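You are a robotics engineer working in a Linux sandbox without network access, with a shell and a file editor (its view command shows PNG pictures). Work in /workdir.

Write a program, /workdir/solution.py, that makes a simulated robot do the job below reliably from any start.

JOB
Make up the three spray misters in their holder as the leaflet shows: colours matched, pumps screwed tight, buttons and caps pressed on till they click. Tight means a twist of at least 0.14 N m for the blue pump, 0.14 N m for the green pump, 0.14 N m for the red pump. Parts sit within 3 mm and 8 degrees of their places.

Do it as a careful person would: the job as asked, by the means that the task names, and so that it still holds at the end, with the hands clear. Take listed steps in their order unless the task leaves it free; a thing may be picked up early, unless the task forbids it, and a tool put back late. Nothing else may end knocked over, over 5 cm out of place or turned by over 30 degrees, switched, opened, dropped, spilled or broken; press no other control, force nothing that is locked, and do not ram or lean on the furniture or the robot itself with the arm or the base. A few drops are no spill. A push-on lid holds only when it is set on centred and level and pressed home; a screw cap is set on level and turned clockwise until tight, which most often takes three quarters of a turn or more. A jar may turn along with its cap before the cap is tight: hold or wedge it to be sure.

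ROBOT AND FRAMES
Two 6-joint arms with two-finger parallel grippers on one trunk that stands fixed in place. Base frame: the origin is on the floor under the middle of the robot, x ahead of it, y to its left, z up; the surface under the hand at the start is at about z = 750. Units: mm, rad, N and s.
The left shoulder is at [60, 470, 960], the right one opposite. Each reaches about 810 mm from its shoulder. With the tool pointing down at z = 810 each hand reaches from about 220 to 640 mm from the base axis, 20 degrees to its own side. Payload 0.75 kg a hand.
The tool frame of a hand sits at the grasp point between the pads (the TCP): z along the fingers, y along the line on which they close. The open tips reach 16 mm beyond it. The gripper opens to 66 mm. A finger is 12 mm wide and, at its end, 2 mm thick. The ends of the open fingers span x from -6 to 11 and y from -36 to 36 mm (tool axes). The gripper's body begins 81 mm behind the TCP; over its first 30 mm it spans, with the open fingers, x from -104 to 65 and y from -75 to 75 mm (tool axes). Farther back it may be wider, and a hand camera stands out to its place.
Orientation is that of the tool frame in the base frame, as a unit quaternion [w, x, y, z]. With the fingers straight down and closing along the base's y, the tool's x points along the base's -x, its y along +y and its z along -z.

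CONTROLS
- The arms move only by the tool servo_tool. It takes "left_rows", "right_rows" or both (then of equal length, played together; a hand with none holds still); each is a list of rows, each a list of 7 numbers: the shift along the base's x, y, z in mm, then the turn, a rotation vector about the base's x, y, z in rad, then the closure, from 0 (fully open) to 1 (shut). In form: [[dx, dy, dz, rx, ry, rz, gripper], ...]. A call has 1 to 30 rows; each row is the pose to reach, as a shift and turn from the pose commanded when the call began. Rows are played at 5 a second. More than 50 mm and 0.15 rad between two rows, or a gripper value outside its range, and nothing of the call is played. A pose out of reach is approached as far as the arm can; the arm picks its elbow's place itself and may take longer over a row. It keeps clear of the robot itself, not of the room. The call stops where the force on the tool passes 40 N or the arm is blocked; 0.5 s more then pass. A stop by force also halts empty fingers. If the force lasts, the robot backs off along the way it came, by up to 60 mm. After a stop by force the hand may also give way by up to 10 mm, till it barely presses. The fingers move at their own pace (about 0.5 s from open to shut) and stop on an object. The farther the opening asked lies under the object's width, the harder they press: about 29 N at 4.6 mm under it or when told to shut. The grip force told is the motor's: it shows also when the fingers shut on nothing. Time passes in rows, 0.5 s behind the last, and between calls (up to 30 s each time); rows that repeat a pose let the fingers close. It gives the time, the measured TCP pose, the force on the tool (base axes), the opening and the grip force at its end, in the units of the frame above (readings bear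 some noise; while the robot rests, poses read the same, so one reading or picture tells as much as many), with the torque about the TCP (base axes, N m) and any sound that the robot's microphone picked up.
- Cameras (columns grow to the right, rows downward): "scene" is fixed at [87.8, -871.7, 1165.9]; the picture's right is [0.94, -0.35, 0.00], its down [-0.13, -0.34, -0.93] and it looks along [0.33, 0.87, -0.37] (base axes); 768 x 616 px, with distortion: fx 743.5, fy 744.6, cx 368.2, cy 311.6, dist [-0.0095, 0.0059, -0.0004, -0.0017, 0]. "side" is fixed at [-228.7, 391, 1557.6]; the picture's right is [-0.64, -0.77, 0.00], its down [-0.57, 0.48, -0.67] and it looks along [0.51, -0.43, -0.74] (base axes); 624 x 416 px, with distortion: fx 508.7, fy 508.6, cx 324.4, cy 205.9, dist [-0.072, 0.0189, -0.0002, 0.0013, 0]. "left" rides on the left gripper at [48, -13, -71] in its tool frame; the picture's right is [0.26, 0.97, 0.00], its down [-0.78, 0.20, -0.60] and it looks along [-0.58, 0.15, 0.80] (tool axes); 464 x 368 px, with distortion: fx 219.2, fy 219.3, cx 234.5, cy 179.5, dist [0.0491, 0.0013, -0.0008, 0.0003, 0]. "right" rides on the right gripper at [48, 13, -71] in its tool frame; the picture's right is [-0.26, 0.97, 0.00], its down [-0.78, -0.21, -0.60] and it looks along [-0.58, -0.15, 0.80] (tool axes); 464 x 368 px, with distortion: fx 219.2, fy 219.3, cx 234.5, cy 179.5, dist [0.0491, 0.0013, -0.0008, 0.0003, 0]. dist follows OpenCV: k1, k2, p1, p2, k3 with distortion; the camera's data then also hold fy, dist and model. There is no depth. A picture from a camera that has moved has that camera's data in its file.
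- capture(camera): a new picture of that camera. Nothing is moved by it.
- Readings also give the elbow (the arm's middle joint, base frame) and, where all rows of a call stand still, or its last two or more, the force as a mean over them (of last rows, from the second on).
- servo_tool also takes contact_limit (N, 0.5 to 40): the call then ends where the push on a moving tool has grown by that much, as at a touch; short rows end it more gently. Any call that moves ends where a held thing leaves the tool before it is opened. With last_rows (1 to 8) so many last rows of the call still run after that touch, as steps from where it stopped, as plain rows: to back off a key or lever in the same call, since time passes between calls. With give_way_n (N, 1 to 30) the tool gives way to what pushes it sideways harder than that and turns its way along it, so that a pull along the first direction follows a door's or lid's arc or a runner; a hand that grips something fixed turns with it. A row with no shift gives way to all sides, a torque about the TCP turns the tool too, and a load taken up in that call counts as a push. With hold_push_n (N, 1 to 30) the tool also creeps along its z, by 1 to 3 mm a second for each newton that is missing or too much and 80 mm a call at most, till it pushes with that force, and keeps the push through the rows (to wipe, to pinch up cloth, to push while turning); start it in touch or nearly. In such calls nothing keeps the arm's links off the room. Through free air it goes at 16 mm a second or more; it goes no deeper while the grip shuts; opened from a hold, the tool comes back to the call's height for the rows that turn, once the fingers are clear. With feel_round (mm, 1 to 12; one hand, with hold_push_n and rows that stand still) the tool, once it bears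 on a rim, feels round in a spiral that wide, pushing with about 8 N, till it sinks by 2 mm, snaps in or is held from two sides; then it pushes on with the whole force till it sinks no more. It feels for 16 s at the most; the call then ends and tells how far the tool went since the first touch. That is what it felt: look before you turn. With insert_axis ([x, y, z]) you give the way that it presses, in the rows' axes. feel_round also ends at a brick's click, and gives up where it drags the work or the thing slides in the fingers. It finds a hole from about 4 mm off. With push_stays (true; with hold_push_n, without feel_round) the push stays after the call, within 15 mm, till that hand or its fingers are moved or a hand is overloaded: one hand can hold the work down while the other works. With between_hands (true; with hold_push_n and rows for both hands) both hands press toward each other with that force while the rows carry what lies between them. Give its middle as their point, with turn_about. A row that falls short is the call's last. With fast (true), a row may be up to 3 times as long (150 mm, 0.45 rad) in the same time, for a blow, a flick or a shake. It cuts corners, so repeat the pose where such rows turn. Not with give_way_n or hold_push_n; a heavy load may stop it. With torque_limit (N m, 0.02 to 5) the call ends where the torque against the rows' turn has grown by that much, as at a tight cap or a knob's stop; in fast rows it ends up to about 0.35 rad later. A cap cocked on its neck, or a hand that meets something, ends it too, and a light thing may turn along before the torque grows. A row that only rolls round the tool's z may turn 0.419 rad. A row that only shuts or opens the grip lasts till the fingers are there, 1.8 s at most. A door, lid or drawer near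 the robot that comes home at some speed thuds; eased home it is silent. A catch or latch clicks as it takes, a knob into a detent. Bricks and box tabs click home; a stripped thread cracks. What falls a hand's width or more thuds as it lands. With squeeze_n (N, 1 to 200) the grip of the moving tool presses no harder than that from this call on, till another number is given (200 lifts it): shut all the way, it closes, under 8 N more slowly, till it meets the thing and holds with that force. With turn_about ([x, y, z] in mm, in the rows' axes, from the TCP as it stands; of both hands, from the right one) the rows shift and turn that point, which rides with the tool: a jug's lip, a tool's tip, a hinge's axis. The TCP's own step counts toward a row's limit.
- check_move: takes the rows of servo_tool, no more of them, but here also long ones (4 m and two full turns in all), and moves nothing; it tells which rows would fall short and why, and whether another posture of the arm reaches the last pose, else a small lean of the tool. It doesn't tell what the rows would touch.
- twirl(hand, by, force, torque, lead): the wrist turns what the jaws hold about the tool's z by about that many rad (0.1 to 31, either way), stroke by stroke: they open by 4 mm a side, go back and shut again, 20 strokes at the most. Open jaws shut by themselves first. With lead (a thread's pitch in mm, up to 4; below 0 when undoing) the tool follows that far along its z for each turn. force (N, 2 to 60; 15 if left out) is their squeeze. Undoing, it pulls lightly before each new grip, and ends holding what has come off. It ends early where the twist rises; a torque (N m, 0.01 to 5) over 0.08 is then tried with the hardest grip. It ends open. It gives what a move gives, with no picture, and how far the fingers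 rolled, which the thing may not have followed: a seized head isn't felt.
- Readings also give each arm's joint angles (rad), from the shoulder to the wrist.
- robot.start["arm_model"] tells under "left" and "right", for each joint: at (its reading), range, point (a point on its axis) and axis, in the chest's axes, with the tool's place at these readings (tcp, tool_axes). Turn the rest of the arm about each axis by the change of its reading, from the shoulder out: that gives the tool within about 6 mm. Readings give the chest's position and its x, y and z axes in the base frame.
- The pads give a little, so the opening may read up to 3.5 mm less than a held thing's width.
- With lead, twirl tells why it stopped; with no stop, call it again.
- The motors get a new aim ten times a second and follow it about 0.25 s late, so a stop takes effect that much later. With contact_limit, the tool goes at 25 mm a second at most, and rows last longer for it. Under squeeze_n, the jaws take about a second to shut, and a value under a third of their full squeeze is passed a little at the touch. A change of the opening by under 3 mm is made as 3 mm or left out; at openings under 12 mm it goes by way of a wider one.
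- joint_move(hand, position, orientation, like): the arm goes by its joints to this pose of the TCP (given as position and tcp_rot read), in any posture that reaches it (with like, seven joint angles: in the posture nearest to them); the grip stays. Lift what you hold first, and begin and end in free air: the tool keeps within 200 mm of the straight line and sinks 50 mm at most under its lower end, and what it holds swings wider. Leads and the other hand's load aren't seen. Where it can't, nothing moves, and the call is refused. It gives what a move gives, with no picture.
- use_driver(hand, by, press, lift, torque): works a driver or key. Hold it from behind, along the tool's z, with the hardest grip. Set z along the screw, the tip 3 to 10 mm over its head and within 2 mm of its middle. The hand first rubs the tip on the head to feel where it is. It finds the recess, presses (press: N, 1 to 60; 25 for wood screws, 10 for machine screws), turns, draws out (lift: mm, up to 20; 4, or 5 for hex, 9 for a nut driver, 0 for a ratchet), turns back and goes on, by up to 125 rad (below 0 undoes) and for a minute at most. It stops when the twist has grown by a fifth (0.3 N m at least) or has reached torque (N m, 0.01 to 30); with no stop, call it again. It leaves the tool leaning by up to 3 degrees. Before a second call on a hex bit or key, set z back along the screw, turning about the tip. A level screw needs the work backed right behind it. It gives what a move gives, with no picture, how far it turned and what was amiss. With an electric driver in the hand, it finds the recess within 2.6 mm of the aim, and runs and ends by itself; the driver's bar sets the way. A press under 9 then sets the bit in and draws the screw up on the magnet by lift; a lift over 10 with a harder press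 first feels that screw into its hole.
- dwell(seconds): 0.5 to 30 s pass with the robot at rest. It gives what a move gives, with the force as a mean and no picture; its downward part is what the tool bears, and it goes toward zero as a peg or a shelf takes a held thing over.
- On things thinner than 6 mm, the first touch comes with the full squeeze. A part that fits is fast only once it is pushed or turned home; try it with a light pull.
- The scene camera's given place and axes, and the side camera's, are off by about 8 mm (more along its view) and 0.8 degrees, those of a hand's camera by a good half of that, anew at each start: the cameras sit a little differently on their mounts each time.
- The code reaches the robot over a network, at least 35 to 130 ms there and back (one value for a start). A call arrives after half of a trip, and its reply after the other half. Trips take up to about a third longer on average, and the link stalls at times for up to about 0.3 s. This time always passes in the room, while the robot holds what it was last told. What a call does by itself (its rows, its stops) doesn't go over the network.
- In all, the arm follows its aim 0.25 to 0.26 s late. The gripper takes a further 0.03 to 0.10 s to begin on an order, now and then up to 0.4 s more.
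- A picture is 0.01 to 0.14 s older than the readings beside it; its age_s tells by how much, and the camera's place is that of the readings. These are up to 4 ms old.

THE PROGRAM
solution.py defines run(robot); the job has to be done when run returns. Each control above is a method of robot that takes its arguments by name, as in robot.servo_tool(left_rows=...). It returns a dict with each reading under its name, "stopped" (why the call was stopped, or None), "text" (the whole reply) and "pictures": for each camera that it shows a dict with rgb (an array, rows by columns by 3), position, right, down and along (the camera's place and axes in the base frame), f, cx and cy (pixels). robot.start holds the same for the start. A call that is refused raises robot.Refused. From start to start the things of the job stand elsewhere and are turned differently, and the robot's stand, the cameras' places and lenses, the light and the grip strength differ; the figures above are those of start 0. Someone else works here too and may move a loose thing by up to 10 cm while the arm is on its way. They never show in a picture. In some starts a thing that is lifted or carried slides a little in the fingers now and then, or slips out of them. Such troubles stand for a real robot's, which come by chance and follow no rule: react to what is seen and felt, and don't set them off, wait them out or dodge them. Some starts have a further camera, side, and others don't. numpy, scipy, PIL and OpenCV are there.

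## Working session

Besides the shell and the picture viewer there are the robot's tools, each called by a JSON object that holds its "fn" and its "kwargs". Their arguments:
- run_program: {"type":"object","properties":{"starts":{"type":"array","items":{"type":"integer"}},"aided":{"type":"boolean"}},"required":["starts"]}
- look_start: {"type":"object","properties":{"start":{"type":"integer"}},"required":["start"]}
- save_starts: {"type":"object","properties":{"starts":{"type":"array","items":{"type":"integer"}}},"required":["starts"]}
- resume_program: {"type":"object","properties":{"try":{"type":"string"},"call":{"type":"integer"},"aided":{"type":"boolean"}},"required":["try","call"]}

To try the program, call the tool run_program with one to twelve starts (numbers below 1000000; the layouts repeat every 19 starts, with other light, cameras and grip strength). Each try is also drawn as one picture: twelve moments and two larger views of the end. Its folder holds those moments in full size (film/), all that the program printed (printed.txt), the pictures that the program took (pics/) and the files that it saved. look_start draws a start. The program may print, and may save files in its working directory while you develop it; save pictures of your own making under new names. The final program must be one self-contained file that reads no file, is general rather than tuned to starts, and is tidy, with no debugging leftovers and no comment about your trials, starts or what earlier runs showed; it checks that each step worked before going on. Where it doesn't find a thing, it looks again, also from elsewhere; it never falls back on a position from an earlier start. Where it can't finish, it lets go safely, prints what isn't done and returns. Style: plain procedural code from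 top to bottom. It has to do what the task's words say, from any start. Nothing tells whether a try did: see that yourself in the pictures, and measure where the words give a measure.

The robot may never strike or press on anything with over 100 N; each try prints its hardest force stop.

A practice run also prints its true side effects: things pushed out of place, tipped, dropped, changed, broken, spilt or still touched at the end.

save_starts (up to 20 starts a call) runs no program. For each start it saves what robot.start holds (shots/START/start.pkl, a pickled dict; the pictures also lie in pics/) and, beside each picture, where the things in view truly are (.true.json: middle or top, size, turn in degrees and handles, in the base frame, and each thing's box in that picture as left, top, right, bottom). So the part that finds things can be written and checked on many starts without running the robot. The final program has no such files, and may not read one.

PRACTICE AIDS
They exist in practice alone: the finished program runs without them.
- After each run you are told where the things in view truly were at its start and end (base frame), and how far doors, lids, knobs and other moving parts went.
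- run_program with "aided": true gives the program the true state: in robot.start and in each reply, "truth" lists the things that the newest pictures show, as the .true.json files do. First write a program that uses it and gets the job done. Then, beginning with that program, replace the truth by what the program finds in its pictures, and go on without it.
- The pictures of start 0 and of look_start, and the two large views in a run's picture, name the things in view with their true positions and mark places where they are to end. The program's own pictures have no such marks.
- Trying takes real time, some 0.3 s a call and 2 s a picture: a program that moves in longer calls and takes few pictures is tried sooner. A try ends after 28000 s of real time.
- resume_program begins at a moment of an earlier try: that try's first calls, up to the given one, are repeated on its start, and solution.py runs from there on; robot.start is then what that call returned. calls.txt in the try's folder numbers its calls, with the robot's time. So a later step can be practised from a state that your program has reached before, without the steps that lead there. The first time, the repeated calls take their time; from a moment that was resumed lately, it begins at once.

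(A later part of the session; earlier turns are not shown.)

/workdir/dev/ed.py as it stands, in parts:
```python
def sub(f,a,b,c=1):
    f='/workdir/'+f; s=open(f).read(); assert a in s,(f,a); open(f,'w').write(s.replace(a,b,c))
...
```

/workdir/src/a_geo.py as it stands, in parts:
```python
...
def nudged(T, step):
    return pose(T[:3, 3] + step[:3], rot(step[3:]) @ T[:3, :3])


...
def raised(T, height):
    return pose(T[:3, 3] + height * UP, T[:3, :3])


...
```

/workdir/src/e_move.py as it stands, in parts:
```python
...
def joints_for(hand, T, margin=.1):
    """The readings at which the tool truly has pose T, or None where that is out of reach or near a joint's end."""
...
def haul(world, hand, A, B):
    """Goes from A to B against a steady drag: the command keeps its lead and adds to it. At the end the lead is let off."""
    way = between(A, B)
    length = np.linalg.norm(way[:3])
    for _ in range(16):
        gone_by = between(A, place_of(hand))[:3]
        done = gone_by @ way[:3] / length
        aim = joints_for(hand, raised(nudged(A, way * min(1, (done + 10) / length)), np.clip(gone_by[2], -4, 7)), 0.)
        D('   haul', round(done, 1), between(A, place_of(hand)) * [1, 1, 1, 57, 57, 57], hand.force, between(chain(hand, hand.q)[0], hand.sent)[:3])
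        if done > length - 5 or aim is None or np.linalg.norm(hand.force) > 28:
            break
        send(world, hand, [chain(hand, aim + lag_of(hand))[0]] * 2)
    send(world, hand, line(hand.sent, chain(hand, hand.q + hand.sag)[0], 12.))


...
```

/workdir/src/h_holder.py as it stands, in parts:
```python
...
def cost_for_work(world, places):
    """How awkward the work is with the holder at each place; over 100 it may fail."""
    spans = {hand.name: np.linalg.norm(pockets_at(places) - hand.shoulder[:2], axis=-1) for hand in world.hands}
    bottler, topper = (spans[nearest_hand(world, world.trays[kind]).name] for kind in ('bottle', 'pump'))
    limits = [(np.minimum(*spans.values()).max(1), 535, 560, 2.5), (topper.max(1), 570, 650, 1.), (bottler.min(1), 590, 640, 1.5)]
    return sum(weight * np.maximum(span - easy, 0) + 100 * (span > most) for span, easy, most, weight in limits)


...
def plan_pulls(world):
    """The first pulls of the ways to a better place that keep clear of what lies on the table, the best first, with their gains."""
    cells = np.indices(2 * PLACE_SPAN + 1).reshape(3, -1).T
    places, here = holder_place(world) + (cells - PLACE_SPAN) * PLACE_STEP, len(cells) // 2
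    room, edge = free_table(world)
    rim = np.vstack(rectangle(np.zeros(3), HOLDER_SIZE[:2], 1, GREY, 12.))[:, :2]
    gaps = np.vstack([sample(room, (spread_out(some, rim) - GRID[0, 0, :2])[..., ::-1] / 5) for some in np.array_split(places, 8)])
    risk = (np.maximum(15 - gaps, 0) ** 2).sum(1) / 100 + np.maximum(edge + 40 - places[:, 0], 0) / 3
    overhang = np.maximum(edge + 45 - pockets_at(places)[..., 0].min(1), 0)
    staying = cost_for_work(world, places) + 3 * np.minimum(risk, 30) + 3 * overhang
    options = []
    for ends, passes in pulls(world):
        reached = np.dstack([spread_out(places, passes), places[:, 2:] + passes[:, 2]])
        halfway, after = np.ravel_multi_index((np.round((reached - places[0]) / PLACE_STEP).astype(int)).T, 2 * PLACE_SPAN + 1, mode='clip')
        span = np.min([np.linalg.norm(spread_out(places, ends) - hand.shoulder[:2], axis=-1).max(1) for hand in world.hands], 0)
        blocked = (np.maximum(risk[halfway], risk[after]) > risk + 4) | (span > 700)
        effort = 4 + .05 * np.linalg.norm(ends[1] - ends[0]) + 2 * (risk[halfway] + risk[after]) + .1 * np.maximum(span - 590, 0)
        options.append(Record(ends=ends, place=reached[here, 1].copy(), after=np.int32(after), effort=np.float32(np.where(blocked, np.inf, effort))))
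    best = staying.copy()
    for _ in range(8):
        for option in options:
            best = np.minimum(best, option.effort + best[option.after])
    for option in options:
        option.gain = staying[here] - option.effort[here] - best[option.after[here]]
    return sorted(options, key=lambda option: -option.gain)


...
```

{"fn": "run_program", "kwargs": {"starts": [22,34,46,51], "aided": true}}

```text
start 22: the program ran to its end; ended at 282 s after 229 calls; force stops 1, the hardest at 40 N; side effects: none; picture: runs/021_start22/film.png
truly, at the start (base frame, mm): bottle holder middle [486.0, -103.0, 767.0], turned 35.0 degrees; blue bottle middle [567.0, 187.0, 814.0], turned -77.0 degrees; blue neck ring middle [461.0, 255.0, 758.0], turned -85.0 degrees; dip tube middle [603.0, -323.0, 818.0], turned -94.0 degrees; green bottle middle [555.0, 338.0, 814.0], turned -91.0 degrees; green neck ring middle [467.0, 185.0, 758.0], turned -85.0 degrees; dip tube middle [599.0, -382.0, 818.0], turned -94.0 degrees; red bottle middle [561.0, 263.0, 814.0], turned -82.0 degrees; red neck ring middle [455.0, 324.0, 758.0], turned -85.0 degrees; dip tube middle [595.0, -442.0, 818.0], turned -94.0 degrees; blue pump middle [549.0, -309.0, 772.0], turned -94.0 degrees; spray button middle [501.0, -305.0, 761.0], turned -94.0 degrees; dust cap middle [456.0, -324.0, 769.0], turned -94.0 degrees; green pump middle [539.0, -448.0, 772.0], turned -94.0 degrees; spray button middle [497.0, -365.0, 761.0], turned -94.0 degrees; dust cap middle [451.0, -384.0, 769.0], turned -94.0 degrees
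truly, at the end (base frame, mm): bottle holder middle [356.0, -130.0, 767.0], turned 83.0 degrees; blue bottle middle [567.0, 187.0, 814.0], turned -77.0 degrees; blue neck ring middle [461.0, 255.0, 758.0], turned -85.0 degrees; dip tube middle [603.0, -323.0, 818.0], turned -94.0 degrees; green bottle middle [555.0, 338.0, 814.0], turned -91.0 degrees; green neck ring middle [467.0, 185.0, 758.0], turned -85.0 degrees; dip tube middle [599.0, -382.0, 818.0], turned -94.0 degrees; red bottle middle [561.0, 263.0, 814.0], turned -82.0 degrees; red neck ring middle [455.0, 324.0, 758.0], turned -85.0 degrees; dip tube middle [595.0, -442.0, 818.0], turned -94.0 degrees; blue pump middle [549.0, -309.0, 772.0], turned -94.0 degrees; spray button middle [501.0, -305.0, 761.0], turned -94.0 degrees; dust cap middle [456.0, -324.0, 769.0], turned -94.0 degrees; green pump middle [539.0, -448.0, 772.0], turned -94.0 degrees; spray button middle [497.0, -365.0, 761.0], turned -94.0 degrees; dust cap middle [451.0, -384.0, 769.0], turned -94.0 degrees
holder: stopped in row 2 (right hand): the force on the tool passed its limit at 40 N (the readings are from after the stop); the commanded pose is now the measured one
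calls 229 real 249

start 34: the program ran to its end; ended at 144 s after 106 calls; force stops 0; side effects: none; picture: runs/021_start34/film.png
truly, at the start (base frame, mm): bottle holder middle [407.0, 94.0, 767.0], turned 131.0 degrees; blue bottle middle [464.0, 316.0, 814.0], turned -80.0 degrees; blue neck ring middle [361.0, 388.0, 758.0], turned -88.0 degrees; dip tube middle [486.0, -174.0, 818.0], turned -89.0 degrees; green bottle middle [458.0, 468.0, 814.0], turned -94.0 degrees; green neck ring middle [364.0, 318.0, 758.0], turned -88.0 degrees; dip tube middle [488.0, -234.0, 818.0], turned -89.0 degrees; red bottle middle [461.0, 392.0, 814.0], turned -85.0 degrees; red neck ring middle [358.0, 458.0, 758.0], turned -88.0 degrees; dip tube middle [489.0, -294.0, 818.0], turned -89.0 degrees; blue pump middle [431.0, -166.0, 772.0], turned -89.0 degrees; spray button middle [383.0, -166.0, 761.0], turned -89.0 degrees; dust cap middle [340.0, -189.0, 769.0], turned -89.0 degrees; green pump middle [434.0, -306.0, 772.0], turned -89.0 degrees; spray button middle [384.0, -226.0, 761.0], turned -89.0 degrees; dust cap middle [341.0, -249.0, 769.0], turned -89.0 degrees
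truly, at the end (base frame, mm): bottle holder middle [317.0, 41.0, 767.0], turned 123.0 degrees; blue bottle middle [464.0, 316.0, 814.0], turned -80.0 degrees; blue neck ring middle [361.0, 388.0, 758.0], turned -88.0 degrees; dip tube middle [486.0, -174.0, 818.0], turned -89.0 degrees; green bottle middle [458.0, 468.0, 814.0], turned -94.0 degrees; green neck ring middle [364.0, 318.0, 758.0], turned -88.0 degrees; dip tube middle [488.0, -234.0, 818.0], turned -89.0 degrees; red bottle middle [461.0, 392.0, 814.0], turned -85.0 degrees; red neck ring middle [358.0, 458.0, 758.0], turned -88.0 degrees; dip tube middle [489.0, -294.0, 818.0], turned -89.0 degrees; blue pump middle [431.0, -166.0, 772.0], turned -89.0 degrees; spray button middle [383.0, -167.0, 761.0], turned -89.0 degrees; dust cap middle [340.0, -189.0, 769.0], turned -89.0 degrees; green pump middle [434.0, -306.0, 772.0], turned -89.0 degrees; spray button middle [384.0, -226.0, 761.0], turned -89.0 degrees; dust cap middle [341.0, -249.0, 769.0], turned -89.0 degrees
calls 106 real 138

start 46: the program ran to its end; ended at 392 s after 312 calls; force stops 0; side effects: none; picture: runs/021_start46/film.png
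truly, at the start (base frame, mm): bottle holder middle [489.0, 45.0, 767.0], turned -8.0 degrees; blue bottle middle [549.0, 298.0, 814.0], turned -80.0 degrees; blue neck ring middle [446.0, 370.0, 758.0], turned -88.0 degrees; dip tube middle [585.0, -195.0, 818.0], turned -86.0 degrees; green bottle middle [543.0, 450.0, 814.0], turned -94.0 degrees; green neck ring middle [449.0, 300.0, 758.0], turned -88.0 degrees; dip tube middle [589.0, -255.0, 818.0], turned -86.0 degrees; red bottle middle [546.0, 374.0, 814.0], turned -85.0 degrees; red neck ring middle [444.0, 440.0, 758.0], turned -88.0 degrees; dip tube middle [594.0, -315.0, 818.0], turned -86.0 degrees; blue pump middle [529.0, -190.0, 772.0], turned -86.0 degrees; spray button middle [481.0, -193.0, 761.0], turned -86.0 degrees; dust cap middle [439.0, -218.0, 769.0], turned -86.0 degrees; green pump middle [539.0, -329.0, 772.0], turned -86.0 degrees; spray button middle [486.0, -253.0, 761.0], turned -86.0 degrees; dust cap middle [443.0, -278.0, 769.0], turned -86.0 degrees
truly, at the end (base frame, mm): bottle holder middle [352.0, -62.0, 767.0], turned -93.0 degrees; blue bottle middle [549.0, 298.0, 814.0], turned -80.0 degrees; blue neck ring middle [446.0, 370.0, 758.0], turned -88.0 degrees; dip tube middle [586.0, -196.0, 818.0], turned -86.0 degrees; green bottle middle [543.0, 450.0, 814.0], turned -94.0 degrees; green neck ring middle [449.0, 300.0, 758.0], turned -88.0 degrees; dip tube middle [591.0, -256.0, 818.0], turned -86.0 degrees; red bottle middle [546.0, 374.0, 814.0], turned -85.0 degrees; red neck ring middle [444.0, 440.0, 758.0], turned -88.0 degrees; dip tube middle [595.0, -316.0, 818.0], turned -86.0 degrees; blue pump middle [531.0, -190.0, 772.0], turned -86.0 degrees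; spray button middle [483.0, -193.0, 761.0], turned -86.0 degrees; dust cap middle [441.0, -218.0, 769.0], turned -86.0 degrees; green pump middle [541.0, -330.0, 772.0], turned -86.0 degrees; spray button middle [487.0, -253.0, 761.0], turned -86.0 degrees; dust cap middle [445.0, -278.0, 769.0], turned -86.0 degrees
calls 312 real 338

start 51: the program ran to its end; ended at 320 s after 246 calls; force stops 0; side effects: none; picture: runs/021_start51/film.png
truly, at the start (base frame, mm): bottle holder middle [474.0, 96.0, 767.0], turned -105.0 degrees; blue bottle middle [533.0, 335.0, 814.0], turned -82.0 degrees; blue neck ring middle [434.0, 412.0, 758.0], turned -90.0 degrees; dip tube middle [525.0, -174.0, 818.0], turned -88.0 degrees; green bottle middle [534.0, 487.0, 814.0], turned -96.0 degrees; green neck ring middle [433.0, 342.0, 758.0], turned -90.0 degrees; dip tube middle [527.0, -234.0, 818.0], turned -88.0 degrees; red bottle middle [534.0, 411.0, 814.0], turned -87.0 degrees; red neck ring middle [434.0, 482.0, 758.0], turned -90.0 degrees; dip tube middle [529.0, -294.0, 818.0], turned -88.0 degrees; blue pump middle [469.0, -166.0, 772.0], turned -88.0 degrees; spray button middle [421.0, -168.0, 761.0], turned -88.0 degrees; dust cap middle [378.0, -191.0, 769.0], turned -88.0 degrees; green pump middle [474.0, -306.0, 772.0], turned -88.0 degrees; spray button middle [423.0, -228.0, 761.0], turned -88.0 degrees; dust cap middle [380.0, -251.0, 769.0], turned -88.0 degrees
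truly, at the end (base frame, mm): bottle holder middle [300.0, -61.0, 767.0], turned -103.0 degrees; blue bottle middle [533.0, 335.0, 814.0], turned -82.0 degrees; blue neck ring middle [434.0, 412.0, 758.0], turned -90.0 degrees; dip tube middle [525.0, -174.0, 818.0], turned -88.0 degrees; green bottle middle [534.0, 487.0, 814.0], turned -96.0 degrees; green neck ring middle [433.0, 342.0, 758.0], turned -90.0 degrees; dip tube middle [527.0, -234.0, 818.0], turned -88.0 degrees; red bottle middle [534.0, 411.0, 814.0], turned -87.0 degrees; red neck ring middle [434.0, 482.0, 758.0], turned -90.0 degrees; dip tube middle [529.0, -295.0, 818.0], turned -88.0 degrees; blue pump middle [470.0, -166.0, 772.0], turned -88.0 degrees; spray button middle [422.0, -168.0, 761.0], turned -88.0 degrees; dust cap middle [379.0, -192.0, 769.0], turned -88.0 degrees; green pump middle [475.0, -306.0, 772.0], turned -88.0 degrees; spray button middle [424.0, -228.0, 761.0], turned -88.0 degrees; dust cap middle [381.0, -252.0, 769.0], turned -88.0 degrees
calls 246 real 281
```

```bash
cd /workdir; for s in 22 46; do echo == $s; python - <<EOF
import re
last=None
for l in open('runs/021_start$s/log.txt'):
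    if ' haul ' in l: last=l; continue
    if any(k in l for k in ('DRAG','HOOKED','HOLDER','STOPPED','FINAL')):
        if last and 'HOOKED' not in l: print(last.rstrip()[:120]); last=None
        l=re.sub(r', 767.0\]|, \[750.0, 784.0\]\)','',l); print(l.rstrip()[:130])
EOF
done
```

```text
== 22
[22] DRAG right [-100.     5.  -165.9  -12.7] 853 [897.]
[36] HOOKED [ 491.  -109.6   34.2] to [ 454.  -142.6   37.4] ([486.0, -103.0, 35.0, 0
[43]    haul 64.7 [-42.8 -48.5   3.2   0.1   0.1   0. ] [10.5  9.5 -3.6] [-2.  -3.2 -1.8]
[48] HOLDER [ 455.6 -140.9   37. ] 0.9974811083123426 ([451.0, -134.0, 38.0, 0
[48] DRAG right [-100.     5.  -126.8  -21.8] 607 [643.]
[63] HOOKED [ 455.7 -140.6   37. ] to [ 448.4 -155.8   40.3] ([451.0, -134.0, 38.0, 0
[68]    haul 36.4 [ -3.5 -36.3  -0.2   0.3  -0.3  -0. ] [ 4.8  9.6 -3.2] [ 4.2 -9.8 -0.2]
[73] HOLDER [ 451.8 -152.8   40.3] 1.0 ([449.0, -146.0, 41.0, 0
[73] DRAG right [100.    5.   67.7  61. ] 576 [606.6]
[86] HOOKED [ 451.6 -152.8   40.3] to [ 421.9 -147.2   52.8] ([449.0, -146.0, 41.0, 0
[95]    haul 67.2 [-62.3  25.3   3.6   0.5  -0.2   0.6] [13.6  7.6 -1.1] [-16.7  17.7   7.9]
[100] HOLDER [ 423.9 -137.9   51.3] 0.9924242424242424 ([420.0, -130.0, 52.0, 0
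[100] DRAG right [100.    5.  100.   67.7] 462 [489.]
[113] HOOKED [ 423.5 -137.8   51. ] to [ 405.2 -115.2   63.8] ([420.0, -130.0, 52.0, 0
[127]    haul 57.9 [-44.7  36.8   1.7   0.2  -0.4  -0.4] [10.4 -6.4  7.3] [-55.   41.1  -1.9]
[132] HOLDER [ 404.6 -115.3   61.7] 1.0 ([401.0, -107.0, 62.0, 0
[132] DRAG right [-100.     5.  -117.3  -25. ] 294 [316.4]
[146] HOOKED [ 404.6 -114.9   61.5] to [ 407.8 -129.3   65.9] ([401.0, -107.0, 62.0, 0
[153]    haul 32.6 [ 17.6 -27.5   3.    0.1  -0.    0.3] [-8.3 12.1  9.8] [ 21.  -31.7  -7.6]
[158] HOLDER [ 410.6 -124.4   64.9] 1.0 ([407.0, -116.0, 66.0, 0
[158] DRAG right [100.    5.  100.   67.7] 295 [309.2]
[170] HOOKED [ 410.5 -124.3   64.9] to [ 387.1 -106.8   77.4] ([407.0, -116.0, 66.0, 0
[180]    haul 64.6 [-56.7  31.3   0.9   0.6  -0.    0.6] [ 7.2 -0.8  5.9] [-30.4  20.1   0.6]
[185] HOLDER [383.5 -99.5  76.6] 1.0 ([380.0, -91.0, 77.0, 0
[185] DRAG right [100.    5.   39.1  40.2] 213 [223.3]
[197] HOOKED [383.4 -99.7  76.6] to [ 361.9 -135.7   85.4] ([380.0, -91.0, 77.0, 0
[205]    haul 70.2 [-48.2 -51.1   4.6   0.2  -0.2   0.1] [ 6.2 12.8  1.2] [ 4.5 -7.1 -0.7]
[210] HOLDER [ 357.9 -139.2   82.4] 0.9802631578947368 ([354.0, -130.0, 83.0, 0
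[210] DRAG right [-100.     5.   -82.7  -25. ] 26 [6.4]
[224] HOOKED [ 357.3 -138.7   82.5] to [ 368.7 -131.4   87.1] ([354.0, -130.0, 83.0, 0
[226]    haul 10.2 [ 9.3  4.1 -1.4 -0.6  1.  -0.1] [-13.6  -9.5  11.4] [10.9  5.8 -3.8]
[227] STOPPED servo_tool stopped in row 2 (right hand): the force on the tool passed its limit at 40 N (the readings are from afte
[229] FINAL [5.4]
== 46
[22] DRAG left [-100.     5.  -132.3   61. ] 654 [755.2]
[35] HOOKED [497.8  47.7  -7.8] to [472.4  77.4 -17.2] ([489.0, 45.0, -8.0, 0
[42]    haul 60.4 [-17.8  57.9   2.9  -0.2  -0.4   0.5] [  9.7 -12.2   0.3] [-1.8  3.9  1. ]
[47] HOLDER [483.8  76.4 -16.5] 0.9926650366748166 ([479.0, 73.0, -17.0, 0
[47] DRAG left [-100.     5.  -160.9   40.2] 611 [699.4]
[60] HOOKED [483.8  76.4 -16.6] to [445.2 104.2 -21.1] ([479.0, 73.0, -17.0, 0
[68]    haul 68.6 [-47.   50.    6.9   0.   -0.2   0. ] [11.2 -8.2  0.2] [-9.4 -2.5 -2.4]
[73] HOLDER [446.7 103.7 -19.5] 0.98989898989899 ([442.0, 101.0, -20.0, 0
[73] DRAG left [-100.     5.  -132.3   61. ] 499 [579.6]
[88] HOOKED [446.7 103.8 -19.5] to [427.8 137.9 -28.9] ([442.0, 101.0, -20.0, 0
[95]    haul 60.1 [-7.9 59.7  1.9  0.  -0.1  0.3] [  7.8 -11.9   0.3] [ 1.3  8.  -4. ]
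[100] HOLDER [438.5 133.3 -27.9] 0.9874055415617129 ([436.0, 129.0, -29.0, 0
[100] DRAG left [100.    5.   51.9 -43.1] 443 [531.9]
[113] HOOKED [438.5 133.4 -27.9] to [400.4 131.1 -38.2] ([436.0, 129.0, -29.0, 0
[121]    haul 65.6 [-62.5 -19.9   1.2  -0.1  -0.   -0.4] [12.2 -6.6 -2.3] [ -9.3 -11.6   9.8]
[126] HOLDER [404.2 128.8 -35.9] 1.0 ([402.0, 125.0, -37.0, 0
[126] DRAG left [100.    5.   83.7 -56. ] 464 [463.1]
[140] HOOKED [404.2 128.9 -35.9] to [381.1 112.3 -48.7] ([402.0, 125.0, -37.0, 0
[151]    haul 81.6 [-62.7 -52.2   0.1  -0.3   0.1  -1.5] [0.1 8.4 1.4] [-18.9 -22.9   8.1]
[156] HOLDER [374.3 100.3 -51.4] 1.0 ([371.0, 96.0, -52.0, 0
[156] DRAG left [100.    5.  100.  -57.7] 509 [455.8]
[168] HOOKED [374.3 100.7 -51.3] to [354.8  79.7 -64.1] ([371.0, 96.0, -52.0, 0
[177]    haul 68.6 [-54.3 -42.    0.2  -0.1   0.1  -0.8] [-2.7 11.2  1. ] [-13.7 -16.6   3.8]
[182] HOLDER [348.2  77.6 -63.3] 0.9921259842519685 ([344.0, 73.0, -64.0, 0
[182] DRAG left [-100.     5.   -51.9   53.1] 488 [405.3]
[196] HOOKED [348.1  77.6 -63.2] to [378.6  58.8 -74.5] ([344.0, 73.0, -64.0, 0
[203]    haul 63.2 [ 61.7 -14.7  -1.7   0.8   0.4   0. ] [-13.6  15.4  13.9] [  6.6 -12.2  -2.2]
[208] HOLDER [381.8  66.  -72.4] 0.987220447284345 ([377.0, 62.0, -73.0, 0
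[208] DRAG right [100.    5.  108.6 -27. ] 365 [411.9]
[222] HOOKED [381.7  65.8 -72.6] to [373.5  57.  -77.2] ([377.0, 62.0, -73.0, 0
[226]    haul 32.2 [-26.  -19.2  -0.2   0.   -0.2  -0.1] [ 7.5  6.2 -1.6] [-8.5  9.   2.5]
[231] HOLDER [370.4  58.9 -77.8] 0.9952830188679245 ([366.0, 55.0, -78.0, 0
[231] DRAG right [100.    5.  132.3 -51. ] 215 [255.]
[245] HOOKED [370.2  58.8 -77.8] to [352.3  26.5 -87.9] ([366.0, 55.0, -78.0, 0
[252]    haul 59.7 [-47.4 -36.6   4.7   0.4  -0.    0.6] [ 9.6 11.3 -0.3] [-2.8 -2.3 -2.2]
[257] HOLDER [347.9  39.2 -87. ] 0.8837209302325582 ([343.0, 37.0, -88.0, 0
[257] DRAG right [100.    5.  165.9 -12.7] 175 [203.9]
[270] HOOKED [347.9  39.1 -87.1] to [343.8  -9.5 -90.1] ([343.0, 37.0, -88.0, 0
[279]    haul 66.3 [-12.  -65.2   9.7   0.5  -0.3  -0.2] [ 3.6 15.8  5.4] [ 10.4 -20.3  -9.3]
[284] HOLDER [345.2  -9.3 -88.6] 0.8804780876494024 ([340.0, -11.0, -89.0, 0
[284] DRAG left [-100.     5.   -34.1   22.7] 67 [84.3]
[298] HOOKED [345.4  -8.9 -88.3] to [352.1 -56.3 -93.7] ([340.0, -11.0, -89.0, 0
[307]    haul 67.8 [ 22.  -64.2  -0.9  -0.1  -0.1   0.2] [-0.9 19.1  9. ] [-32.7 -29.8  -2.3]
[312] HOLDER [356.  -58.2 -92.3] 0.8969957081545065 ([352.0, -62.0, -93.0, 0
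[312] FINAL [25.5]
```

```bash
cd /workdir; cat > /tmp/e3.py <<'EOF'
exec(open('/workdir/dev/ed.py').read())
sub('src/e_move.py', '''        done = gone_by @ way[:3] / length
        aim = joints_for(hand, raised(nudged(A, way * min(1, (done + 10) / length)), np.clip(gone_by[2], -4, 7)), 0.)
''', '''        done, force = gone_by @ way[:3] / length, np.linalg.norm(hand.force)
        ahead = min(length, done + (10 if force < 18 else 5))
        aim = joints_for(hand, raised(nudged(A, way * ahead / length), np.clip(gone_by[2], -4, 7) + 3 * (hand.force[2] > 8)), 0.)
''')
sub('src/e_move.py', "np.linalg.norm(hand.force) > 28", "force > 28")
sub('src/h_holder.py', "    staying = cost_for_work(world, places) + 3 * np.minimum(risk, 30) + 3 * overhang\n", "    staying = cost_for_work(world, places) + 3 * overhang + 3 * np.minimum(risk, 30) * (np.arange(len(cells)) != here)\n")
EOF
python /tmp/e3.py; ./build.sh full
```

```text
(no output)
```

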